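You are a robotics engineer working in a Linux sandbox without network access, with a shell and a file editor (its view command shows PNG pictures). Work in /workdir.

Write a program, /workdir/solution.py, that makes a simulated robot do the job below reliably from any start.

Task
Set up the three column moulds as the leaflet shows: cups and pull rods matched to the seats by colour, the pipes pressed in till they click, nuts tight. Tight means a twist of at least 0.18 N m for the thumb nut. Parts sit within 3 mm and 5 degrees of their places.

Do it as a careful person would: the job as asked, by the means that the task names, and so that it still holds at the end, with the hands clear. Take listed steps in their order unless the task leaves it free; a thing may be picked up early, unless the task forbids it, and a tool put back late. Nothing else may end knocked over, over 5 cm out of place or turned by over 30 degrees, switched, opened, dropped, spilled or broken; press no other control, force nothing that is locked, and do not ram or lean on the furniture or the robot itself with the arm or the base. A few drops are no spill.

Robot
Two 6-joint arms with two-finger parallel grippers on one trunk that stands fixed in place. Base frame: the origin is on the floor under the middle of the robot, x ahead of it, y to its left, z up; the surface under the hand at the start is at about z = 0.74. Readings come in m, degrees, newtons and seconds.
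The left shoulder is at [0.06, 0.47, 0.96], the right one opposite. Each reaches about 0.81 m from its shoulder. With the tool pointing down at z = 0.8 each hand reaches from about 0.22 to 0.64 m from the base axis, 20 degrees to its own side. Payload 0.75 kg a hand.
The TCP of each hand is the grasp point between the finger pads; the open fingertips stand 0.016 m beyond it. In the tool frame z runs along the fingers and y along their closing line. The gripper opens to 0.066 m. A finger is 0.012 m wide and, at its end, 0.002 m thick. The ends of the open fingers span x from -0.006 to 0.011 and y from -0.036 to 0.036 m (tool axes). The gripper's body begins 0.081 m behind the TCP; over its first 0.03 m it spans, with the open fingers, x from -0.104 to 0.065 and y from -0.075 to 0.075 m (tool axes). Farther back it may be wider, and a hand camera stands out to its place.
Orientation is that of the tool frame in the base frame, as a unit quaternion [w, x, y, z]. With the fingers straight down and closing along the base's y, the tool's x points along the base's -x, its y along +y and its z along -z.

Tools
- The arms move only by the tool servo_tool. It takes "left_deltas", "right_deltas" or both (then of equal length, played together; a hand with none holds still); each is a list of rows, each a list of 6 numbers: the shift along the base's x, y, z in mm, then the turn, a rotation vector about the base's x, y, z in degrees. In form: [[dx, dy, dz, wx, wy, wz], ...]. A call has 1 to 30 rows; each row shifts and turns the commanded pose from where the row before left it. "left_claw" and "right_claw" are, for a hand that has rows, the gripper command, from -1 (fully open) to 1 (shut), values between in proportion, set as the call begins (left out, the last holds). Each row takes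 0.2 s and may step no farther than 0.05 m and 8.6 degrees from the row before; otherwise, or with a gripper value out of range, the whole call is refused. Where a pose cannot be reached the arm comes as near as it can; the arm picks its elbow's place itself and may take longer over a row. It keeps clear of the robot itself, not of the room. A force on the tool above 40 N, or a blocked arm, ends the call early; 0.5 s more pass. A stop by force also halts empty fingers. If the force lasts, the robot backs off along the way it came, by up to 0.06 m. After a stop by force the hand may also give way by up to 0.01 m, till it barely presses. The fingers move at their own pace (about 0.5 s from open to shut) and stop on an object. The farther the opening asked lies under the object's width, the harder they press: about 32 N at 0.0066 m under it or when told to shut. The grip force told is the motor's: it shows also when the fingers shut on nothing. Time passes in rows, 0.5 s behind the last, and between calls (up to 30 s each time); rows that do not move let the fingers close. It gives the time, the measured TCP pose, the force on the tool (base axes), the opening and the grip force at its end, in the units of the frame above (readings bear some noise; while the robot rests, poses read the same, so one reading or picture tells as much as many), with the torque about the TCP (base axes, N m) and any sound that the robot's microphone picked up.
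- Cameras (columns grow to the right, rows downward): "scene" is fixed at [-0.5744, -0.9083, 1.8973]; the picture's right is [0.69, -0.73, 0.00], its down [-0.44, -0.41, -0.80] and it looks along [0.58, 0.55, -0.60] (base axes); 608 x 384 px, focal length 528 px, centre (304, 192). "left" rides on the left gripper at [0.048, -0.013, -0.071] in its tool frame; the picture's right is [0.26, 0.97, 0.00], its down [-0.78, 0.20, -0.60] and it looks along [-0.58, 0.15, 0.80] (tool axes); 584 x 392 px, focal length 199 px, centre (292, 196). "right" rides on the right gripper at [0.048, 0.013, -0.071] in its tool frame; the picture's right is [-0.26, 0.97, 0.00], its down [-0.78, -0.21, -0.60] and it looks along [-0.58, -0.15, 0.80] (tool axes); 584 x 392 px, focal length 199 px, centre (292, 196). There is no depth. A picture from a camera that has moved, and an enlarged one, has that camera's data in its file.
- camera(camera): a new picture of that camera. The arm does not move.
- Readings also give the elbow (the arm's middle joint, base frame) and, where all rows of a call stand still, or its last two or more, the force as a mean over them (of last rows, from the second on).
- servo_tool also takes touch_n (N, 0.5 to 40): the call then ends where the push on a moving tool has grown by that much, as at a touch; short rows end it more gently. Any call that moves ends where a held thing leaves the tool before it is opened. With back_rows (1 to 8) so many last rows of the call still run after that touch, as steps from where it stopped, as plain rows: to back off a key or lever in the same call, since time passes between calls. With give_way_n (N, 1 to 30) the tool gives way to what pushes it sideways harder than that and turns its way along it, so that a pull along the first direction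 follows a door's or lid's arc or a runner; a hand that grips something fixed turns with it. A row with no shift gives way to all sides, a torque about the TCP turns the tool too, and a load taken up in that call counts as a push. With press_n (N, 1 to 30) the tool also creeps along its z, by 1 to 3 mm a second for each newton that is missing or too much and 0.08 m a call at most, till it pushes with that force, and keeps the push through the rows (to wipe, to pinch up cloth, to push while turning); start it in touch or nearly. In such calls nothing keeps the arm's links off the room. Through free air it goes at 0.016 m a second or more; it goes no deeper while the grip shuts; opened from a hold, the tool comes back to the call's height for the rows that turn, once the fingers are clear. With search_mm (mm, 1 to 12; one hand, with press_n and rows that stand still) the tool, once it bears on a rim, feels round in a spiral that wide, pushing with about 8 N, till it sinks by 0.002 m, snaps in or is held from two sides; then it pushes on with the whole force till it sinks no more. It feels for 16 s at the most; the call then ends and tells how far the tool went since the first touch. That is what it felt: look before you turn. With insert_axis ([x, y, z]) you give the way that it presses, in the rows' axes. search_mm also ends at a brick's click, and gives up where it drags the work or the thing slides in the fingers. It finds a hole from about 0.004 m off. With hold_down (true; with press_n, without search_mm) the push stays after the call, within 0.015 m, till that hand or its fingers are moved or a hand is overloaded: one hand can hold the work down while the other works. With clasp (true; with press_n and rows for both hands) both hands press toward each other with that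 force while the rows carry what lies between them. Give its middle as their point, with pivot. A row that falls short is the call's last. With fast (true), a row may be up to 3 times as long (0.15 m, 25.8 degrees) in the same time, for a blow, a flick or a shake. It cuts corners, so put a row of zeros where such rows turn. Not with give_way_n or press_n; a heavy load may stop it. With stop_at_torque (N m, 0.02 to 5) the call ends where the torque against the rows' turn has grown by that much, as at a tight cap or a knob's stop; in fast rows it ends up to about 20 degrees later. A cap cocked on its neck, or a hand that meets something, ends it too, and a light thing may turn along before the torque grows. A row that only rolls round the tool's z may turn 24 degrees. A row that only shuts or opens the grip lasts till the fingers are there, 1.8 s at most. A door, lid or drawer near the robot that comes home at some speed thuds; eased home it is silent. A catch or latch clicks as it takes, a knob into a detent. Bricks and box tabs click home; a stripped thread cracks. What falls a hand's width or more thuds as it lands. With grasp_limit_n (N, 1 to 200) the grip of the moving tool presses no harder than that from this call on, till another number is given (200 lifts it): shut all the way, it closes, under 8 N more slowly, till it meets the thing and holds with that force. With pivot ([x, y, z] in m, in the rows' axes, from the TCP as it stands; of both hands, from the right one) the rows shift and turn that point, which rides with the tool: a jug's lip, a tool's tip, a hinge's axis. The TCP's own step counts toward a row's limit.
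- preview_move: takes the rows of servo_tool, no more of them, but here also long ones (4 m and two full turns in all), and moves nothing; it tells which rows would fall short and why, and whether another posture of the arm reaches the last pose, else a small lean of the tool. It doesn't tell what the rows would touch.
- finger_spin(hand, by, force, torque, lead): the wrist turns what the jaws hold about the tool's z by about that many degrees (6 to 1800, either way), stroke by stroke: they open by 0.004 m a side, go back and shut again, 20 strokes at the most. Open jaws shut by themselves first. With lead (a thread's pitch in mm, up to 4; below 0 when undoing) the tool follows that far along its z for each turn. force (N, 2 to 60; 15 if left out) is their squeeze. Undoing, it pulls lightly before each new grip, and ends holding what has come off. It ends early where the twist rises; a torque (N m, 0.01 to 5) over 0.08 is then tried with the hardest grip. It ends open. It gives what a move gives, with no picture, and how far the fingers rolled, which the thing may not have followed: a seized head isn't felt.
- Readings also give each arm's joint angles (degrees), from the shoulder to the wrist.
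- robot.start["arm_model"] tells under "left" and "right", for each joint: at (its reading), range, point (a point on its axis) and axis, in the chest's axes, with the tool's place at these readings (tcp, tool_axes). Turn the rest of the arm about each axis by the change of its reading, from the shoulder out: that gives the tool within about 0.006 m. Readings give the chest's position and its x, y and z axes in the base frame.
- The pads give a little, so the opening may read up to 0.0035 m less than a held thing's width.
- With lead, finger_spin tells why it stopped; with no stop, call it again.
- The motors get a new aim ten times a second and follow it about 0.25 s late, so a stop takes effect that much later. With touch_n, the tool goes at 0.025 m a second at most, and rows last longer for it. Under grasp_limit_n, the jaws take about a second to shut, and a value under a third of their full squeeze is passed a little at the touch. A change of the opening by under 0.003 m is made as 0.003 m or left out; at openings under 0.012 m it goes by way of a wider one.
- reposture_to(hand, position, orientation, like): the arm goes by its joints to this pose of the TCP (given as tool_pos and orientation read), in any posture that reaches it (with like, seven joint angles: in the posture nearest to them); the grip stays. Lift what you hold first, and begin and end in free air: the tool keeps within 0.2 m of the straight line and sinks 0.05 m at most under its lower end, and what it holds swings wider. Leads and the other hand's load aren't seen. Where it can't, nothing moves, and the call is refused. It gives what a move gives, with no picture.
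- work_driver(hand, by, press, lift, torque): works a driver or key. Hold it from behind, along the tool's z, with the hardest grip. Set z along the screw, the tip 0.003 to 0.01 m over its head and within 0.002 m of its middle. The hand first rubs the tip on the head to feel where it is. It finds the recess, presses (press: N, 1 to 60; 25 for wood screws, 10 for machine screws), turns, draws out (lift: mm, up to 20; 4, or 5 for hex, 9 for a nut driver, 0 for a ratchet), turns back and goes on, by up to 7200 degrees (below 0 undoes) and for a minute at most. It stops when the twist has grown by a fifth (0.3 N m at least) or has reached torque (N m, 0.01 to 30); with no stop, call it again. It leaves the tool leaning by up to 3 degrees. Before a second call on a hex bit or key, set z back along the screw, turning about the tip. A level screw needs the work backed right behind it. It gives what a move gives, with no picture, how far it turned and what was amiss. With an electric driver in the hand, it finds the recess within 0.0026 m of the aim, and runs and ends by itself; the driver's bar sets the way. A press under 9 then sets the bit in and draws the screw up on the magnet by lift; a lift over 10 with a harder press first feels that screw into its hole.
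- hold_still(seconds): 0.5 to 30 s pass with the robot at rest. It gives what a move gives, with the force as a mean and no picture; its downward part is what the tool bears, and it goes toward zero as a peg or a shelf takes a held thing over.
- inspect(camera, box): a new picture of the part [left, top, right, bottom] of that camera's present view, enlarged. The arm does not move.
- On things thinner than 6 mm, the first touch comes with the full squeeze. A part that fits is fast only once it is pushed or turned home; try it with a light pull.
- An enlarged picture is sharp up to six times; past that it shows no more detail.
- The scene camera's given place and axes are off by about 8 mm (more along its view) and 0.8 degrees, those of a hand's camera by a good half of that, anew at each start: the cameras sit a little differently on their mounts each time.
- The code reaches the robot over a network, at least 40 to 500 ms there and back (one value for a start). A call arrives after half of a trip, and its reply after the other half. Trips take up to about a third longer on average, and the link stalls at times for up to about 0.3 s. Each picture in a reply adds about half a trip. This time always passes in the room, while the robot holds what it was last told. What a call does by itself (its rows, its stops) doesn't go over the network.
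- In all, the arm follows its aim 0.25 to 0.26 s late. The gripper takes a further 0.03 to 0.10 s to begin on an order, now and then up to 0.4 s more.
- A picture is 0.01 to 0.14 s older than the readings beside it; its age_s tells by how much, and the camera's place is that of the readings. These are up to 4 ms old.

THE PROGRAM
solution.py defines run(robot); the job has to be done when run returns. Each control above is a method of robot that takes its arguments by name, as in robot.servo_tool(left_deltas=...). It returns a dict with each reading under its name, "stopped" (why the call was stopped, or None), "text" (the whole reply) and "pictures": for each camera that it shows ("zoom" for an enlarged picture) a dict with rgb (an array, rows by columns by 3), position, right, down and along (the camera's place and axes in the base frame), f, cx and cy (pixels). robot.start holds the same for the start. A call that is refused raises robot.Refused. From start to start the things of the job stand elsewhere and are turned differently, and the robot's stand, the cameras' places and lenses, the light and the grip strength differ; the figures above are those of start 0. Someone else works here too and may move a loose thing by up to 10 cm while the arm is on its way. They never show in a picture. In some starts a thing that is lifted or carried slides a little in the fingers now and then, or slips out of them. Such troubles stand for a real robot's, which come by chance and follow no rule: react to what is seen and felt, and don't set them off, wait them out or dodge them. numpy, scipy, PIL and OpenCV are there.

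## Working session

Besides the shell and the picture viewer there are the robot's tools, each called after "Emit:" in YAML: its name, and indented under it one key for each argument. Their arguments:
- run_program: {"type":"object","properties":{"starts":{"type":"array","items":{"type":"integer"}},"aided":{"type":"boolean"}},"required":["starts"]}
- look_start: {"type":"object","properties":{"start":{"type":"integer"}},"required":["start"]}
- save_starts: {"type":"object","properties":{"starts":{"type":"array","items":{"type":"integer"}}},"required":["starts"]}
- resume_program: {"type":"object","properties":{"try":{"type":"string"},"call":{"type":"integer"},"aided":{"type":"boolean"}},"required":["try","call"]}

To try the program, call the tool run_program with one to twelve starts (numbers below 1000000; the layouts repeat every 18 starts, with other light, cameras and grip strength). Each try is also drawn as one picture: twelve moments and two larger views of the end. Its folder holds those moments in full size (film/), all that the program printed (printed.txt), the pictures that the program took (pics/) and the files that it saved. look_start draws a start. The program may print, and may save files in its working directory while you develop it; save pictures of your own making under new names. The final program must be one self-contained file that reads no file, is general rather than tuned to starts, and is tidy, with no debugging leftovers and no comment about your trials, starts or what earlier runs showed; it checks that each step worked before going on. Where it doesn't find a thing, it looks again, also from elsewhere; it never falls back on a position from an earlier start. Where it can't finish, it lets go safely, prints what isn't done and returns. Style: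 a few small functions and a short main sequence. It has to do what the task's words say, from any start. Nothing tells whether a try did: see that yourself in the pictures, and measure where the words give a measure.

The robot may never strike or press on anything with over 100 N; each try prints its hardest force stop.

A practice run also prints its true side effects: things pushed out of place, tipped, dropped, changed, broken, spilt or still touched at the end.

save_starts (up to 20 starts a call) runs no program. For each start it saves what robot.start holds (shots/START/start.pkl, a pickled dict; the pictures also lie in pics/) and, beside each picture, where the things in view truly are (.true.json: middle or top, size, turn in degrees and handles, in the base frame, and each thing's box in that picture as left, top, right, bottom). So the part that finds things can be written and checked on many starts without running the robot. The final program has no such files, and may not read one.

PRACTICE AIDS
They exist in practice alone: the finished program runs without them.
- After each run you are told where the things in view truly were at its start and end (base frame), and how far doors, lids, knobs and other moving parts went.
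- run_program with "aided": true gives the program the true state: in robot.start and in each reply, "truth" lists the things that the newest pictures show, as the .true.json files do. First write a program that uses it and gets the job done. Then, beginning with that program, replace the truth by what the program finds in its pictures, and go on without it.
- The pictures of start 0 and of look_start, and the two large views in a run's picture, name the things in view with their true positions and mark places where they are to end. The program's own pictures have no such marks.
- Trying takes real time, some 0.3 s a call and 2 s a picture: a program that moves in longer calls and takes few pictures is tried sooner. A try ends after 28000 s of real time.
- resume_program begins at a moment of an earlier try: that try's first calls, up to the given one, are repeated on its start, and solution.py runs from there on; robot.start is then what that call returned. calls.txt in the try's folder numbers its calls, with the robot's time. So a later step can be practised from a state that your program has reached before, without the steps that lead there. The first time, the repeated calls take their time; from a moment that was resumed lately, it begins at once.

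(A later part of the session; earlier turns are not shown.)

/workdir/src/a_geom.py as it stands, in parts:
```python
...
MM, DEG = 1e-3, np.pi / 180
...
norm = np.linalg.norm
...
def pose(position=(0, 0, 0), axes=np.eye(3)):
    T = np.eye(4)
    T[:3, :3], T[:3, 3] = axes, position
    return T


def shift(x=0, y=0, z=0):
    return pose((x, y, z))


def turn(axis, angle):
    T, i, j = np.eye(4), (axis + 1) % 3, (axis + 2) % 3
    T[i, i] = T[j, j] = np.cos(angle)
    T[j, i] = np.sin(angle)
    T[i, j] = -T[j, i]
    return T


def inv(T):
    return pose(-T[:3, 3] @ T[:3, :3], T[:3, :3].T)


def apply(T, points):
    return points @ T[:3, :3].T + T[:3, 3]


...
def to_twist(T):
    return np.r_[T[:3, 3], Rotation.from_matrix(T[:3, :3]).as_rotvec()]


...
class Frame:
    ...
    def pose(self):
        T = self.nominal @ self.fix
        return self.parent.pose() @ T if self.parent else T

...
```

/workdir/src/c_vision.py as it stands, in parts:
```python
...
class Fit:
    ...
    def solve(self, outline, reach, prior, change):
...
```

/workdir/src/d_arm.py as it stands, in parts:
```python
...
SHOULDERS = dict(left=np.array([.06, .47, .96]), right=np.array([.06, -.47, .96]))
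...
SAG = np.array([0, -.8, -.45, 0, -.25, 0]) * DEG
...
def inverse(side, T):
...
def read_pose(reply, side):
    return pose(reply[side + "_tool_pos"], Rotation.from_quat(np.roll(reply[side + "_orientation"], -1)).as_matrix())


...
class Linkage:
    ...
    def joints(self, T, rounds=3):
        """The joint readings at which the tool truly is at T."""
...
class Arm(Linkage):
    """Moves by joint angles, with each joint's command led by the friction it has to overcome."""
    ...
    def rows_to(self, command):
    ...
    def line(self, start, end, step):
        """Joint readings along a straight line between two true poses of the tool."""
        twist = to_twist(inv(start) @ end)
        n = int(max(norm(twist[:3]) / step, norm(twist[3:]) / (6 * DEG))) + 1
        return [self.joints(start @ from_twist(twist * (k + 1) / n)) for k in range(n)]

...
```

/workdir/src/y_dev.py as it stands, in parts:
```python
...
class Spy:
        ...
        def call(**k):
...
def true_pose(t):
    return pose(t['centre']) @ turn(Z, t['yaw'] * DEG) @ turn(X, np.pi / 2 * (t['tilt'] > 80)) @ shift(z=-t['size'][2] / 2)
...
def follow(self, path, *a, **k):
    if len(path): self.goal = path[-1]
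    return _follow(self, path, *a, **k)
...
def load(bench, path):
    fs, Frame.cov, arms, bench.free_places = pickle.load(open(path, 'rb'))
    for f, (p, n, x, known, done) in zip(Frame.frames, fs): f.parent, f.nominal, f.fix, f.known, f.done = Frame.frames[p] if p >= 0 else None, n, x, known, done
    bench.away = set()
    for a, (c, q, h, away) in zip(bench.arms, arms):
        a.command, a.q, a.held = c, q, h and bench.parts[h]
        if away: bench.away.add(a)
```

Emit:
run_program:
  starts: [3,4,5,6]
  aided: true

```text
start 3: the program ran to its end; ended at 440 s after 295 calls; force stops 0; side effects: none; picture: runs/013_start3/film.png
truly, at the start (base frame, m): column mould base middle [0.523, -0.119, 0.803], turned -84.0 degrees; pink base cup middle [0.35, -0.079, 0.756], turned 104.0 degrees; pink pull rod middle [0.549, -0.429, 0.833], turned 90.0 degrees; pouring collar middle [0.377, 0.127, 0.761], turned 86.0 degrees; yellow base cup middle [0.369, -0.156, 0.756], turned 90.0 degrees; yellow pull rod middle [0.329, -0.428, 0.833], turned 90.0 degrees; pouring collar middle [0.46, 0.101, 0.761], turned 64.0 degrees; blue base cup middle [0.369, 0.004, 0.756], turned 90.0 degrees; blue pull rod middle [0.439, -0.429, 0.833], turned 90.0 degrees; pouring collar middle [0.56, 0.113, 0.761], turned 86.0 degrees; wooden brace middle [0.44, -0.351, 0.749], turned 180.0 degrees; mould pipe middle [0.383, 0.209, 0.804], turned 86.0 degrees; mould pipe middle [0.449, 0.221, 0.804], turned 86.0 degrees; mould pipe middle [0.566, 0.195, 0.804], turned 86.0 degrees; thumb nut middle [0.308, -0.244, 0.751], turned -68.0 degrees; thumb nut middle [0.393, -0.228, 0.753], turned 90.0 degrees
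truly, at the end (base frame, m): column mould base middle [0.523, -0.119, 0.803], turned -84.0 degrees; pink base cup middle [0.35, -0.079, 0.756], turned 104.0 degrees; pink pull rod middle [0.549, -0.429, 0.833], turned 90.0 degrees; pouring collar middle [0.377, 0.127, 0.761], turned 86.0 degrees; yellow base cup middle [0.369, -0.156, 0.756], turned 90.0 degrees; yellow pull rod middle [0.329, -0.428, 0.833], turned 90.0 degrees; pouring collar middle [0.46, 0.101, 0.761], turned 64.0 degrees; blue base cup middle [0.369, 0.004, 0.756], turned 90.0 degrees; blue pull rod middle [0.439, -0.429, 0.833], turned 90.0 degrees; pouring collar middle [0.56, 0.113, 0.761], turned 86.0 degrees; wooden brace middle [0.44, -0.351, 0.749], turned 180.0 degrees; mould pipe middle [0.383, 0.209, 0.804], turned 86.0 degrees; mould pipe middle [0.449, 0.221, 0.804], turned 86.0 degrees; mould pipe middle [0.566, 0.195, 0.804], turned 86.0 degrees; thumb nut middle [0.308, -0.244, 0.751], turned -68.0 degrees; thumb nut middle [0.393, -0.228, 0.753], turned 90.0 degrees

start 4: the program ran to its end; ended at 401 s after 295 calls; force stops 0; side effects: none; picture: runs/013_start4/film.png
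truly, at the start (base frame, m): column mould base middle [0.519, -0.059, 0.803], turned -99.0 degrees; pink base cup middle [0.359, -0.017, 0.756], turned -103.0 degrees; pink pull rod middle [0.599, -0.368, 0.833], turned 90.0 degrees; pouring collar middle [0.377, 0.185, 0.761], turned 87.0 degrees; yellow base cup middle [0.369, -0.106, 0.756], turned 90.0 degrees; yellow pull rod middle [0.379, -0.367, 0.833], turned 90.0 degrees; pouring collar middle [0.468, 0.18, 0.761], turned 87.0 degrees; blue base cup middle [0.369, 0.054, 0.756], turned 90.0 degrees; pouring collar middle [0.56, 0.175, 0.761], turned 87.0 degrees; wooden brace middle [0.49, -0.29, 0.749], turned 180.0 degrees; mould pipe middle [0.381, 0.266, 0.804], turned 87.0 degrees; mould pipe middle [0.498, 0.268, 0.804], turned -28.0 degrees; mould pipe middle [0.565, 0.257, 0.804], turned 87.0 degrees; thumb nut middle [0.294, -0.113, 0.749], turned 152.0 degrees; thumb nut middle [0.393, -0.178, 0.753], turned 90.0 degrees; cup tray middle [0.369, -0.06, 0.745], turned -90.0 degrees
truly, at the end (base frame, m): column mould base middle [0.519, -0.059, 0.803], turned -99.0 degrees; pink base cup middle [0.359, -0.017, 0.756], turned -103.0 degrees; pink pull rod middle [0.599, -0.368, 0.833], turned 90.0 degrees; pouring collar middle [0.377, 0.185, 0.761], turned 87.0 degrees; yellow base cup middle [0.369, -0.106, 0.756], turned 90.0 degrees; yellow pull rod middle [0.379, -0.367, 0.833], turned 90.0 degrees; pouring collar middle [0.468, 0.18, 0.761], turned 87.0 degrees; blue base cup middle [0.369, 0.054, 0.756], turned 90.0 degrees; blue pull rod middle [0.489, -0.368, 0.833], turned 90.0 degrees; pouring collar middle [0.56, 0.175, 0.761], turned 87.0 degrees; wooden brace middle [0.49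, -0.29, 0.749], turned 180.0 degrees; mould pipe middle [0.381, 0.266, 0.804], turned 87.0 degrees; mould pipe middle [0.498, 0.268, 0.804], turned -28.0 degrees; mould pipe middle [0.565, 0.257, 0.804], turned 87.0 degrees; thumb nut middle [0.294, -0.113, 0.749], turned 152.0 degrees; thumb nut middle [0.393, -0.178, 0.753], turned 90.0 degrees

start 5: the program ran to its end; ended at 411 s after 295 calls; force stops 0; side effects: none; picture: runs/013_start5/film.png
truly, at the start (base frame, m): column mould base middle [0.522, 0.052, 0.803], turned -95.0 degrees; pink base cup middle [0.369, 0.074, 0.756], turned 90.0 degrees; pink pull rod middle [0.598, -0.273, 0.833], turned 92.0 degrees; pouring collar middle [0.367, 0.272, 0.761], turned 90.0 degrees; yellow base cup middle [0.389, -0.008, 0.756], turned -136.0 degrees; yellow pull rod middle [0.378, -0.279, 0.833], turned 92.0 degrees; pouring collar middle [0.459, 0.272, 0.761], turned 90.0 degrees; blue base cup middle [0.369, 0.154, 0.756], turned 90.0 degrees; blue pull rod middle [0.488, -0.276, 0.833], turned 92.0 degrees; pouring collar middle [0.551, 0.272, 0.761], turned 90.0 degrees; wooden brace middle [0.485, -0.198, 0.749], turned -178.0 degrees; mould pipe middle [0.367, 0.354, 0.804], turned 90.0 degrees; mould pipe middle [0.432, 0.361, 0.804], turned 147.0 degrees; mould pipe middle [0.551, 0.354, 0.804], turned 90.0 degrees; thumb nut middle [0.308, -0.097, 0.751], turned -97.0 degrees; thumb nut middle [0.393, -0.078, 0.753], turned 90.0 degrees
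truly, at the end (base frame, m): column mould base middle [0.522, 0.052, 0.803], turned -95.0 degrees; pink base cup middle [0.369, 0.074, 0.756], turned 90.0 degrees; pink pull rod middle [0.598, -0.273, 0.833], turned 92.0 degrees; pouring collar middle [0.367, 0.272, 0.761], turned 90.0 degrees; yellow base cup middle [0.389, -0.008, 0.756], turned -136.0 degrees; yellow pull rod middle [0.378, -0.279, 0.833], turned 92.0 degrees; pouring collar middle [0.459, 0.272, 0.761], turned 90.0 degrees; blue base cup middle [0.369, 0.154, 0.756], turned 90.0 degrees; blue pull rod middle [0.488, -0.276, 0.833], turned 92.0 degrees; pouring collar middle [0.551, 0.272, 0.761], turned 90.0 degrees; wooden brace middle [0.485, -0.198, 0.749], turned -178.0 degrees; mould pipe middle [0.367, 0.354, 0.804], turned 90.0 degrees; mould pipe middle [0.432, 0.361, 0.804], turned 147.0 degrees; mould pipe middle [0.551, 0.354, 0.804], turned 90.0 degrees; thumb nut middle [0.308, -0.097, 0.751], turned -97.0 degrees; thumb nut middle [0.393, -0.078, 0.753], turned 90.0 degrees

start 6: the program ran to its end; ended at 378 s after 295 calls; force stops 0; side effects: none; picture: runs/013_start6/film.png
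truly, at the start (base frame, m): column mould base middle [0.554, -0.103, 0.803], turned -85.0 degrees; pink base cup middle [0.419, -0.076, 0.756], turned 90.0 degrees; pink pull rod middle [0.643, -0.416, 0.833], turned 97.0 degrees; pouring collar middle [0.438, 0.141, 0.761], turned 90.0 degrees; yellow base cup middle [0.411, -0.154, 0.756], turned 3.0 degrees; yellow pull rod middle [0.425, -0.443, 0.833], turned 97.0 degrees; pouring collar middle [0.53, 0.141, 0.761], turned 90.0 degrees; blue base cup middle [0.419, 0.004, 0.756], turned 90.0 degrees; blue pull rod middle [0.581, -0.428, 0.833], turned 27.0 degrees; pouring collar middle [0.622, 0.141, 0.761], turned 90.0 degrees; wooden brace middle [0.525, -0.352, 0.749], turned -173.0 degrees; mould pipe middle [0.438, 0.223, 0.804], turned 90.0 degrees; mould pipe middle [0.53, 0.223, 0.804], turned 90.0 degrees; mould pipe middle [0.622, 0.223, 0.804], turned 90.0 degrees; thumb nut middle [0.351, -0.243, 0.749], turned -118.0 degrees; thumb nut middle [0.443, -0.228, 0.753], turned 90.0 degrees
truly, at the end (base frame, m): column mould base middle [0.554, -0.103, 0.803], turned -85.0 degrees; pink base cup middle [0.419, -0.076, 0.756], turned 90.0 degrees; pink pull rod middle [0.643, -0.416, 0.833], turned 97.0 degrees; pouring collar middle [0.438, 0.141, 0.761], turned 90.0 degrees; yellow base cup middle [0.411, -0.154, 0.756], turned 3.0 degrees; yellow pull rod middle [0.425, -0.443, 0.833], turned 97.0 degrees; pouring collar middle [0.53, 0.141, 0.761], turned 90.0 degrees; blue base cup middle [0.419, 0.004, 0.756], turned 90.0 degrees; blue pull rod middle [0.581, -0.428, 0.833], turned 27.0 degrees; pouring collar middle [0.622, 0.141, 0.761], turned 90.0 degrees; wooden brace middle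 [0.525, -0.352, 0.749], turned -173.0 degrees; mould pipe middle [0.438, 0.223, 0.804], turned 90.0 degrees; mould pipe middle [0.53, 0.223, 0.804], turned 90.0 degrees; mould pipe middle [0.622, 0.223, 0.804], turned 90.0 degrees; thumb nut middle [0.351, -0.243, 0.749], turned -118.0 degrees; thumb nut middle [0.443, -0.228, 0.753], turned 90.0 degrees
```

```bash
cd /workdir; cat > tmp/h.py <<'E'
import pickle,numpy as np,glob,sys
np.set_printoptions(suppress=True,precision=2,linewidth=250,formatter={'float':lambda v:'%5.2f'%v})
o=sum((pickle.load(open(p,'rb')) for p in glob.glob(f'runs/{sys.argv[1]}_start*/h.pkl')),[])
for k in sorted({n for n,_ in o}):
    E=np.array([e for n,e in o if n==k]); L=np.linalg.norm(E[...,:2],axis=2)
    print(k,len(E),'rms lat',np.sqrt((L**2).mean(0)),'z rms',np.sqrt((E[...,2]**2).mean(0)),'z mean',E[...,2].mean(0),'last step rms %.2f'%np.sqrt(((E[:,-1,:2]-E[:,-2,:2])**2).sum(1).mean()))
E
python3 tmp/h.py 013
```

```text
V0 28 rms lat [ 1.90  1.63  2.07  1.92  1.88] z rms [ 3.02  2.39  3.02  2.87  2.62] z mean [ 0.83 -0.44 -0.57  0.47  0.64] last step rms 1.37
V1 28 rms lat [ 1.76  1.91  1.61  1.62  1.90] z rms [ 2.70  2.13  1.73  1.92  3.10] z mean [ 0.68 -1.17 -0.51  0.45  1.28] last step rms 1.66
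V2 28 rms lat [ 2.01  1.75  1.45  1.65  1.76] z rms [ 2.83  2.14  2.01  1.85  3.17] z mean [ 1.41 -0.68 -0.67 -0.06  0.89] last step rms 1.11
V3 28 rms lat [ 2.22  1.53  1.27  1.29  1.82] z rms [ 3.53  2.58  2.45  2.61  4.14] z mean [ 1.65  0.54  0.09  0.37  0.71] last step rms 1.19
V4 28 rms lat [ 1.79  1.52  1.36  1.16  1.69] z rms [ 2.55  2.92  2.42  2.23  3.42] z mean [ 0.48 -0.61 -0.58 -0.32 -0.48] last step rms 1.30
V5 28 rms lat [ 2.24  1.64  1.48  1.67  2.15] z rms [ 3.61  2.78  2.26  2.82  4.28] z mean [ 1.19 -0.06  0.27  0.43  2.29] last step rms 1.80
```

```bash
cd /workdir; cat > src/z_hyst.py <<'E'
def run(robot):
    arms=[Arm(robot,s) for s in SHOULDERS]; out={}
    Q=[np.array([-20,45,52,-5,52,10.])*DEG, np.array([15,30,70,10,70,-20.])*DEG]
    for a,q in zip(arms,Q): a.follow([q],rest=4)
    def go(rows,**k):
        r=robot.servo_tool(left_deltas=rows,right_deltas=rows,**k)
        return [to_twist(read_pose(r,a.side))[:3]*1000 for a in arms],[inverse(a.side,read_pose(r,a.side))/DEG for a in arms],r['t']
    z=lambda d:[0,0,d,0,0,0]; w=lambda d:[0,0,0,0,d,0]
    for name,rows in (('40',[z(40),z(0),z(0),z(-20),z(-20)]),('40 slow',[z(40),z(0),z(0)]+[z(-4)]*10),('40 taper',[z(40),z(0),z(0)]+[z(-d) for d in (20,10,5,2.5,1.3,.6,.3,.2,.1)]),
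                      ('rot',[w(3),z(0),w(-3)]),('rot small',[w(.3),w(-.3)]),('z small',[z(1),z(-1)]),('x small',[[1,0,0,0,0,0],[-1,0,0,0,0,0]]),('roll',[[0,0,0,0,0,3],[0,0,0,0,0,-3]])):
        out[name]=[go(rows) for i in range(12)]
    pickle.dump(out,open('h.pkl','wb'))
E
./build y_dev.py z_hyst.py
```

```text
(no output)
```

Emit:
run_program:
  starts: [3]
  aided: true

```text
start 3: the program ran to its end; ended at 199 s after 98 calls; force stops 0; side effects: none; picture: runs/014_start3/film.png
truly, at the start (base frame, m): column mould base middle [0.523, -0.119, 0.803], turned -84.0 degrees; pink base cup middle [0.35, -0.079, 0.756], turned 104.0 degrees; pink pull rod middle [0.549, -0.429, 0.833], turned 90.0 degrees; pouring collar middle [0.377, 0.127, 0.761], turned 86.0 degrees; yellow base cup middle [0.369, -0.156, 0.756], turned 90.0 degrees; yellow pull rod middle [0.329, -0.428, 0.833], turned 90.0 degrees; pouring collar middle [0.46, 0.101, 0.761], turned 64.0 degrees; blue base cup middle [0.369, 0.004, 0.756], turned 90.0 degrees; blue pull rod middle [0.439, -0.429, 0.833], turned 90.0 degrees; pouring collar middle [0.56, 0.113, 0.761], turned 86.0 degrees; wooden brace middle [0.44, -0.351, 0.749], turned 180.0 degrees; mould pipe middle [0.383, 0.209, 0.804], turned 86.0 degrees; mould pipe middle [0.449, 0.221, 0.804], turned 86.0 degrees; mould pipe middle [0.566, 0.195, 0.804], turned 86.0 degrees; thumb nut middle [0.308, -0.244, 0.751], turned -68.0 degrees; thumb nut middle [0.393, -0.228, 0.753], turned 90.0 degrees
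truly, at the end (base frame, m): column mould base middle [0.523, -0.119, 0.803], turned -84.0 degrees; pink base cup middle [0.35, -0.079, 0.756], turned 104.0 degrees; pink pull rod middle [0.549, -0.429, 0.833], turned 90.0 degrees; pouring collar middle [0.377, 0.127, 0.761], turned 86.0 degrees; yellow base cup middle [0.369, -0.156, 0.756], turned 90.0 degrees; yellow pull rod middle [0.329, -0.428, 0.833], turned 90.0 degrees; pouring collar middle [0.46, 0.101, 0.761], turned 64.0 degrees; blue base cup middle [0.369, 0.004, 0.756], turned 90.0 degrees; blue pull rod middle [0.439, -0.429, 0.833], turned 90.0 degrees; pouring collar middle [0.56, 0.113, 0.761], turned 86.0 degrees; wooden brace middle [0.44, -0.351, 0.749], turned 180.0 degrees; mould pipe middle [0.383, 0.209, 0.804], turned 86.0 degrees; mould pipe middle [0.449, 0.221, 0.804], turned 86.0 degrees; mould pipe middle [0.566, 0.195, 0.804], turned 86.0 degrees; thumb nut middle [0.308, -0.244, 0.751], turned -68.0 degrees; thumb nut middle [0.393, -0.228, 0.753], turned 90.0 degrees
```

```bash
cd /workdir; python3 - <<'E'
import pickle,numpy as np
np.set_printoptions(suppress=True,precision=2,linewidth=250,formatter={'float':lambda v:'%5.2f'%v})
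o=pickle.load(open(f'runs/014_start3/h.pkl','rb'))
for k,v in o.items():
    for a in (0,1):
        P=np.array([x[0][a] for x in v])[1:]; Q=np.array([x[1][a] for x in v])[1:]
        print('%9s'%k,a,'P std',P.std(0),'q std',Q.std(0),'q4',Q[:,4]-Q[:,4].mean())
E
```

```text
       40 0 P std [ 0.56  0.35  1.66] q std [ 0.03  0.02  0.31  0.09  0.19  0.13] q4 [-0.01 -0.03 -0.11 -0.03  0.52  0.04  0.01 -0.22  0.08 -0.05 -0.21]
       40 1 P std [ 0.49  1.08  1.17] q std [ 0.13  0.04  0.19  0.02  0.16  0.12] q4 [ 0.19 -0.18  0.09  0.11  0.04 -0.10  0.34 -0.09 -0.10 -0.17 -0.14]
  40 slow 0 P std [ 0.35  0.21  1.06] q std [ 0.03  0.05  0.20  0.08  0.14  0.09] q4 [-0.11 -0.19  0.20  0.12 -0.15 -0.06 -0.04  0.29 -0.07 -0.06  0.06]
  40 slow 1 P std [ 0.37  0.08  0.78] q std [ 0.02  0.03  0.11  0.06  0.08  0.08] q4 [-0.07  0.10  0.05 -0.09 -0.14 -0.05  0.01  0.06  0.08 -0.03  0.09]
 40 taper 0 P std [ 0.23  0.15  0.59] q std [ 0.02  0.03  0.13  0.08  0.12  0.05] q4 [ 0.00  0.02 -0.15  0.07  0.09 -0.03  0.02  0.24 -0.22 -0.10  0.07]
 40 taper 1 P std [ 0.26  0.11  0.45] q std [ 0.01  0.05  0.10  0.01  0.06  0.09] q4 [-0.12  0.03 -0.01 -0.05  0.04  0.00 -0.06  0.02  0.00  0.09  0.07]
      rot 0 P std [ 0.30  0.51  0.57] q std [ 0.03  0.08  0.13  0.18  0.16  0.10] q4 [ 0.08 -0.07 -0.30  0.07 -0.00 -0.08 -0.02 -0.02 -0.18  0.25  0.28]
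      rot 1 P std [ 0.40  0.36  0.38] q std [ 0.03  0.12  0.21  0.15  0.19  0.16] q4 [ 0.18  0.14 -0.32  0.11 -0.16 -0.01  0.34 -0.26  0.03  0.09 -0.12]
rot small 0 P std [ 0.15  0.11  0.91] q std [ 0.02  0.11  0.09  0.05  0.10  0.05] q4 [-0.21  0.04 -0.07  0.13  0.00  0.07  0.10  0.13 -0.10 -0.06 -0.04]
rot small 1 P std [ 0.15  0.14  0.22] q std [ 0.02  0.06  0.05  0.07  0.03  0.04] q4 [ 0.00 -0.01 -0.00 -0.00  0.01  0.01  0.01  0.03  0.03  0.03 -0.10]
  z small 0 P std [ 0.19  0.10  0.70] q std [ 0.01  0.06  0.07  0.01  0.08  0.01] q4 [-0.09 -0.12  0.06  0.13 -0.05  0.00  0.05  0.08 -0.06 -0.05  0.04]
  z small 1 P std [ 0.28  0.05  0.48] q std [ 0.01  0.05  0.04  0.01  0.08  0.02] q4 [-0.11 -0.08 -0.07 -0.08 -0.04  0.08  0.13  0.05  0.06  0.10 -0.04]
  x small 0 P std [ 0.18  0.07  0.41] q std [ 0.01  0.06  0.06  0.05  0.11  0.04] q4 [ 0.06  0.09  0.10  0.17  0.02 -0.16 -0.16 -0.18 -0.01  0.02  0.05]
  x small 1 P std [ 0.10  0.07  0.20] q std [ 0.03  0.02  0.05  0.06  0.04  0.04] q4 [-0.08 -0.06 -0.05 -0.04  0.01  0.01  0.04  0.04  0.04  0.04  0.04]
     roll 0 P std [ 0.64  0.77  0.45] q std [ 0.04  0.05  0.08  0.26  0.18  0.23] q4 [-0.09 -0.46 -0.03  0.09  0.07  0.05  0.04 -0.07  0.05 -0.01  0.34]
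     roll 1 P std [ 0.64  0.40  0.20] q std [ 0.02  0.03  0.06  0.09  0.17  0.15] q4 [-0.31 -0.10  0.03 -0.01  0.22 -0.05  0.15  0.22 -0.16  0.18 -0.17]
```

```bash
cd /workdir; cat > src/z_hyst.py <<'E'
def run(robot):
    global PLAY
    st=int(os.getcwd().split('start')[1]); rng=np.random.default_rng(5+st)
    side='left' if st%2 else 'right'; sg=1 if side=='left' else -1
    a=Arm(robot,side); o=Arm(robot,'right' if st%2 else 'left'); out=[]
    o.follow([o.joints(shift(.27,-sg*.4,1.08)@turn(Y,np.pi))])
    P1=np.array([.2,.65,.2,.1,.08,.2])*DEG; P2=np.array([.22,.75,.3,.17,.15,.25])*DEG; P3=np.array([.2,.7,.25,0,0,0])*DEG
    def go(path,gain,ratio=.55,cap=99):
        path=path if isinstance(path,list) else [path]
        rows,q,slack=[],a.q,np.clip(a.command-a.q-SAG,-PLAY,PLAY)
        for goal in path:
            q,slack=goal,np.clip(slack+5*(goal-q),-PLAY,PLAY); rows+=a.rows_to(q+SAG+slack)
        last=np.array(rows.pop())
        size=lambda r:norm(r[:3])+3*norm(r[3:])
        while size(last)>.12 and len(rows)<29:
            r=last*min(1-ratio,cap/size(last)); rows.append(r.tolist()); last=last-r
        a.call('servo_tool',**{side+'_deltas':rows+[last.tolist()]})
        a.command+=gain*(a.q+SAG+slack-a.command)
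    for trial in range(6):
        r=rng.uniform(.6,.7); az=-sg*rng.uniform(35,55)*DEG; lean=np.arcsin((r-.56)/.2)
        T=pose(SHOULDERS[side]*[1,1,0]+[r*np.cos(az),r*np.sin(az),.95])@turn(Z,az)@turn(Y,np.pi-lean)@turn(Z,rng.uniform(-.1,.1))
        foot=apply(inv(T),T[:3,3]-[0,0,.108])
        for name,PLAY,gain,mode,cap in (('T1',P1,.6,0,99),('T2',P1,.6,1,99),('T3',P3,.6,1,99),('T4',P2,.6,1,.3),('T5',P2,.6,1,99),('T6',P2,1,1,.3)):
            go(a.joints(shift(*rng.uniform(-.02,.02,2),.05)@T),1,0)
            go(a.line(a.tool.pose(),shift(z=.015)@T,.01),1)
            go(a.line(a.tool.pose(),shift(z=.004)@T,.1),gain)
            E=[]; aim=shift(z=.004)@T
            err=lambda aim:(apply(a.tool.pose(),foot)-apply(aim,foot))
            for i in range(4):
                E.append(err(aim)*1000)
                if i==3: break
                if mode==0: go(a.joints(aim),gain)
                else:
                    J=np.array([apply(a.true_pose(a.q+d),foot)-apply(a.true_pose(a.q),foot) for d in np.eye(6)*1e-6]).T[:2,3:5]*1e6
                    go(a.q+np.r_[0,0,0,np.linalg.solve(J,-err(aim)[:2]),0],gain,cap=cap)
            go(a.line(a.tool.pose(),shift(z=-.004)@a.tool.pose(),.1),gain,cap=cap*2); E.append(err(T)*1000)
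            out.append((name,np.array(E)))
    pickle.dump(out,open('h.pkl','wb'))
E
./build y_dev.py z_hyst.py
```

```text
(no output)
```

Emit:
run_program:
  starts: [3,4,5,6]
  aided: true

```text
start 3: the program ran to its end; ended at 687 s after 253 calls; force stops 0; side effects: none; picture: runs/015_start3/film.png
truly, at the start (base frame, m): column mould base middle [0.523, -0.119, 0.803], turned -84.0 degrees; pink base cup middle [0.35, -0.079, 0.756], turned 104.0 degrees; pink pull rod middle [0.549, -0.429, 0.833], turned 90.0 degrees; pouring collar middle [0.377, 0.127, 0.761], turned 86.0 degrees; yellow base cup middle [0.369, -0.156, 0.756], turned 90.0 degrees; yellow pull rod middle [0.329, -0.428, 0.833], turned 90.0 degrees; pouring collar middle [0.46, 0.101, 0.761], turned 64.0 degrees; blue base cup middle [0.369, 0.004, 0.756], turned 90.0 degrees; blue pull rod middle [0.439, -0.429, 0.833], turned 90.0 degrees; pouring collar middle [0.56, 0.113, 0.761], turned 86.0 degrees; wooden brace middle [0.44, -0.351, 0.749], turned 180.0 degrees; mould pipe middle [0.383, 0.209, 0.804], turned 86.0 degrees; mould pipe middle [0.449, 0.221, 0.804], turned 86.0 degrees; mould pipe middle [0.566, 0.195, 0.804], turned 86.0 degrees; thumb nut middle [0.308, -0.244, 0.751], turned -68.0 degrees; thumb nut middle [0.393, -0.228, 0.753], turned 90.0 degrees
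truly, at the end (base frame, m): column mould base middle [0.523, -0.119, 0.803], turned -84.0 degrees; pink base cup middle [0.35, -0.079, 0.756], turned 104.0 degrees; pink pull rod middle [0.549, -0.429, 0.833], turned 90.0 degrees; pouring collar middle [0.377, 0.127, 0.761], turned 86.0 degrees; yellow base cup middle [0.369, -0.156, 0.756], turned 90.0 degrees; yellow pull rod middle [0.329, -0.428, 0.833], turned 90.0 degrees; pouring collar middle [0.46, 0.101, 0.761], turned 64.0 degrees; blue base cup middle [0.369, 0.004, 0.756], turned 90.0 degrees; blue pull rod middle [0.439, -0.429, 0.833], turned 90.0 degrees; pouring collar middle [0.56, 0.113, 0.761], turned 86.0 degrees; wooden brace middle [0.44, -0.351, 0.749], turned 180.0 degrees; mould pipe middle [0.383, 0.209, 0.804], turned 86.0 degrees; mould pipe middle [0.449, 0.221, 0.804], turned 86.0 degrees; mould pipe middle [0.566, 0.195, 0.804], turned 86.0 degrees; thumb nut middle [0.308, -0.244, 0.751], turned -68.0 degrees; thumb nut middle [0.393, -0.228, 0.753], turned 90.0 degrees

start 4: the program ran to its end; ended at 654 s after 253 calls; force stops 0; side effects: none; picture: runs/015_start4/film.png
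truly, at the start (base frame, m): column mould base middle [0.519, -0.059, 0.803], turned -99.0 degrees; pink base cup middle [0.359, -0.017, 0.756], turned -103.0 degrees; pink pull rod middle [0.599, -0.368, 0.833], turned 90.0 degrees; pouring collar middle [0.377, 0.185, 0.761], turned 87.0 degrees; yellow base cup middle [0.369, -0.106, 0.756], turned 90.0 degrees; yellow pull rod middle [0.379, -0.367, 0.833], turned 90.0 degrees; pouring collar middle [0.468, 0.18, 0.761], turned 87.0 degrees; blue base cup middle [0.369, 0.054, 0.756], turned 90.0 degrees; pouring collar middle [0.56, 0.175, 0.761], turned 87.0 degrees; wooden brace middle [0.49, -0.29, 0.749], turned 180.0 degrees; mould pipe middle [0.381, 0.266, 0.804], turned 87.0 degrees; mould pipe middle [0.498, 0.268, 0.804], turned -28.0 degrees; mould pipe middle [0.565, 0.257, 0.804], turned 87.0 degrees; thumb nut middle [0.294, -0.113, 0.749], turned 152.0 degrees; thumb nut middle [0.393, -0.178, 0.753], turned 90.0 degrees; cup tray middle [0.369, -0.06, 0.745], turned -90.0 degrees
truly, at the end (base frame, m): column mould base middle [0.519, -0.059, 0.803], turned -99.0 degrees; pink base cup middle [0.359, -0.017, 0.756], turned -103.0 degrees; pink pull rod middle [0.599, -0.368, 0.833], turned 90.0 degrees; pouring collar middle [0.377, 0.185, 0.761], turned 87.0 degrees; yellow base cup middle [0.369, -0.106, 0.756], turned 90.0 degrees; yellow pull rod middle [0.379, -0.367, 0.833], turned 90.0 degrees; pouring collar middle [0.468, 0.18, 0.761], turned 87.0 degrees; blue base cup middle [0.369, 0.054, 0.756], turned 90.0 degrees; blue pull rod middle [0.489, -0.368, 0.833], turned 90.0 degrees; pouring collar middle [0.56, 0.175, 0.761], turned 87.0 degrees; wooden brace middle [0.49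, -0.29, 0.749], turned 180.0 degrees; mould pipe middle [0.381, 0.266, 0.804], turned 87.0 degrees; mould pipe middle [0.498, 0.268, 0.804], turned -28.0 degrees; mould pipe middle [0.565, 0.257, 0.804], turned 87.0 degrees; thumb nut middle [0.294, -0.113, 0.749], turned 152.0 degrees; thumb nut middle [0.393, -0.178, 0.753], turned 90.0 degrees

start 5: the program ran to its end; ended at 683 s after 253 calls; force stops 0; side effects: none; picture: runs/015_start5/film.png
truly, at the start (base frame, m): column mould base middle [0.522, 0.052, 0.803], turned -95.0 degrees; pink base cup middle [0.369, 0.074, 0.756], turned 90.0 degrees; pink pull rod middle [0.598, -0.273, 0.833], turned 92.0 degrees; pouring collar middle [0.367, 0.272, 0.761], turned 90.0 degrees; yellow base cup middle [0.389, -0.008, 0.756], turned -136.0 degrees; yellow pull rod middle [0.378, -0.279, 0.833], turned 92.0 degrees; pouring collar middle [0.459, 0.272, 0.761], turned 90.0 degrees; blue base cup middle [0.369, 0.154, 0.756], turned 90.0 degrees; blue pull rod middle [0.488, -0.276, 0.833], turned 92.0 degrees; pouring collar middle [0.551, 0.272, 0.761], turned 90.0 degrees; wooden brace middle [0.485, -0.198, 0.749], turned -178.0 degrees; mould pipe middle [0.367, 0.354, 0.804], turned 90.0 degrees; mould pipe middle [0.432, 0.361, 0.804], turned 147.0 degrees; mould pipe middle [0.551, 0.354, 0.804], turned 90.0 degrees; thumb nut middle [0.308, -0.097, 0.751], turned -97.0 degrees; thumb nut middle [0.393, -0.078, 0.753], turned 90.0 degrees
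truly, at the end (base frame, m): column mould base middle [0.522, 0.052, 0.803], turned -95.0 degrees; pink base cup middle [0.369, 0.074, 0.756], turned 90.0 degrees; pink pull rod middle [0.598, -0.273, 0.833], turned 92.0 degrees; pouring collar middle [0.367, 0.272, 0.761], turned 90.0 degrees; yellow base cup middle [0.389, -0.008, 0.756], turned -136.0 degrees; yellow pull rod middle [0.378, -0.279, 0.833], turned 92.0 degrees; pouring collar middle [0.459, 0.272, 0.761], turned 90.0 degrees; blue base cup middle [0.369, 0.154, 0.756], turned 90.0 degrees; blue pull rod middle [0.488, -0.276, 0.833], turned 92.0 degrees; pouring collar middle [0.551, 0.272, 0.761], turned 90.0 degrees; wooden brace middle [0.485, -0.198, 0.749], turned -178.0 degrees; mould pipe middle [0.367, 0.354, 0.804], turned 90.0 degrees; mould pipe middle [0.432, 0.361, 0.804], turned 147.0 degrees; mould pipe middle [0.551, 0.354, 0.804], turned 90.0 degrees; thumb nut middle [0.308, -0.097, 0.751], turned -97.0 degrees; thumb nut middle [0.393, -0.078, 0.753], turned 90.0 degrees

start 6: the program ran to its end; ended at 613 s after 253 calls; force stops 0; side effects: none; picture: runs/015_start6/film.png
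truly, at the start (base frame, m): column mould base middle [0.554, -0.103, 0.803], turned -85.0 degrees; pink base cup middle [0.419, -0.076, 0.756], turned 90.0 degrees; pink pull rod middle [0.643, -0.416, 0.833], turned 97.0 degrees; pouring collar middle [0.438, 0.141, 0.761], turned 90.0 degrees; yellow base cup middle [0.411, -0.154, 0.756], turned 3.0 degrees; yellow pull rod middle [0.425, -0.443, 0.833], turned 97.0 degrees; pouring collar middle [0.53, 0.141, 0.761], turned 90.0 degrees; blue base cup middle [0.419, 0.004, 0.756], turned 90.0 degrees; blue pull rod middle [0.581, -0.428, 0.833], turned 27.0 degrees; pouring collar middle [0.622, 0.141, 0.761], turned 90.0 degrees; wooden brace middle [0.525, -0.352, 0.749], turned -173.0 degrees; mould pipe middle [0.438, 0.223, 0.804], turned 90.0 degrees; mould pipe middle [0.53, 0.223, 0.804], turned 90.0 degrees; mould pipe middle [0.622, 0.223, 0.804], turned 90.0 degrees; thumb nut middle [0.351, -0.243, 0.749], turned -118.0 degrees; thumb nut middle [0.443, -0.228, 0.753], turned 90.0 degrees
truly, at the end (base frame, m): column mould base middle [0.554, -0.103, 0.803], turned -85.0 degrees; pink base cup middle [0.419, -0.076, 0.756], turned 90.0 degrees; pink pull rod middle [0.643, -0.416, 0.833], turned 97.0 degrees; pouring collar middle [0.438, 0.141, 0.761], turned 90.0 degrees; yellow base cup middle [0.411, -0.154, 0.756], turned 3.0 degrees; yellow pull rod middle [0.425, -0.443, 0.833], turned 97.0 degrees; pouring collar middle [0.53, 0.141, 0.761], turned 90.0 degrees; blue base cup middle [0.419, 0.004, 0.756], turned 90.0 degrees; blue pull rod middle [0.581, -0.428, 0.833], turned 27.0 degrees; pouring collar middle [0.622, 0.141, 0.761], turned 90.0 degrees; wooden brace middle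 [0.525, -0.352, 0.749], turned -173.0 degrees; mould pipe middle [0.438, 0.223, 0.804], turned 90.0 degrees; mould pipe middle [0.53, 0.223, 0.804], turned 90.0 degrees; mould pipe middle [0.622, 0.223, 0.804], turned 90.0 degrees; thumb nut middle [0.351, -0.243, 0.749], turned -118.0 degrees; thumb nut middle [0.443, -0.228, 0.753], turned 90.0 degrees
```

```bash
cd /workdir; python3 tmp/h.py 015
```

```text
T1 24 rms lat [ 1.76  1.53  1.53  1.52  1.48] z rms [ 1.69  1.93  2.21  1.72  2.74] z mean [-0.29 -0.27  0.23  0.15  1.26] last step rms 1.59
T2 24 rms lat [ 1.27  1.41  1.25  1.17  1.42] z rms [ 2.47  2.51  2.48  2.43  3.38] z mean [-0.11 -0.64 -0.12 -0.10  0.26] last step rms 1.23
T3 24 rms lat [ 1.37  1.20  1.16  1.08  1.21] z rms [ 2.56  2.61  2.90  3.05  3.97] z mean [ 0.97  1.19  1.66  1.79  2.12] last step rms 1.18
T4 24 rms lat [ 1.62  1.61  1.65  1.59  1.71] z rms [ 2.31  2.63  2.67  3.89  5.31] z mean [ 0.59 -0.34  0.55 -0.01  0.29] last step rms 1.23
T5 24 rms lat [ 1.85  1.20  1.52  1.59  1.67] z rms [ 1.85  2.05  2.20  2.32  3.14] z mean [ 0.30 -0.89 -0.46 -0.39  0.02] last step rms 0.94
T6 24 rms lat [ 1.81  2.30  1.68  1.82  2.19] z rms [ 2.97  3.57  3.57  5.20  4.77] z mean [ 0.62 -1.54 -0.94 -1.28  1.32] last step rms 1.63
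```

```bash
cd /workdir; ls; ls src runs tmp; wc -l src/*.py; cat build
```

```text
__pycache__
build
dev
lg
pics
runs
shots
solution.py
src
start0
tmp
vw
runs:
002_start1
003_start0
004_start0
005_start13
006_start12
006_start3
006_start5
007_start12
007_start7
008_start12
009_start13
009_start15
010_start13
010_start15
011_start1
011_start2
012_start3
013_start3
013_start4
013_start5
013_start6
014_start3
015_start3
015_start4
015_start5
015_start6

src:
a_geom.py
b_shape.py
c_vision.py
d_arm.py
e_plan.py
f_job.py
y_dev.py
z_exp.py
z_hyst.py

tmp:
G.json
a.png
b.png
ba.py
col.py
err.py
err2.py
f1.py
f2.py
f3.py
fg.py
fing.pkl
fing.py
fing2.py
fit12.pkl
fit13.pkl
fit5.pkl
fr.py
fr2.py
h.py
k.py
kid.py
kid2.py
kid3.py
kid4.py
leaf.py
m_scene0.png
m_scene1.png
m_scene2.png
mock.py
mont.py
ov.py
r1.py
reach.py
show.py
st.py
t1.py
  127 src/a_geom.py
  134 src/b_shape.py
  155 src/c_vision.py
  158 src/d_arm.py
  117 src/e_plan.py
  158 src/f_job.py
   73 src/y_dev.py
   31 src/z_exp.py
   38 src/z_hyst.py
  991 total
#!/bin/bash
# ./build [files]: concatenates the sources into solution.py
cd /workdir/src; { echo 'import os; os.environ["OMP_NUM_THREADS"]=os.environ["OPENBLAS_NUM_THREADS"]="1"'; cat [a-x]_*.py "$@"; } > ../solution.py; python3 -m py_compile ../solution.py
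```

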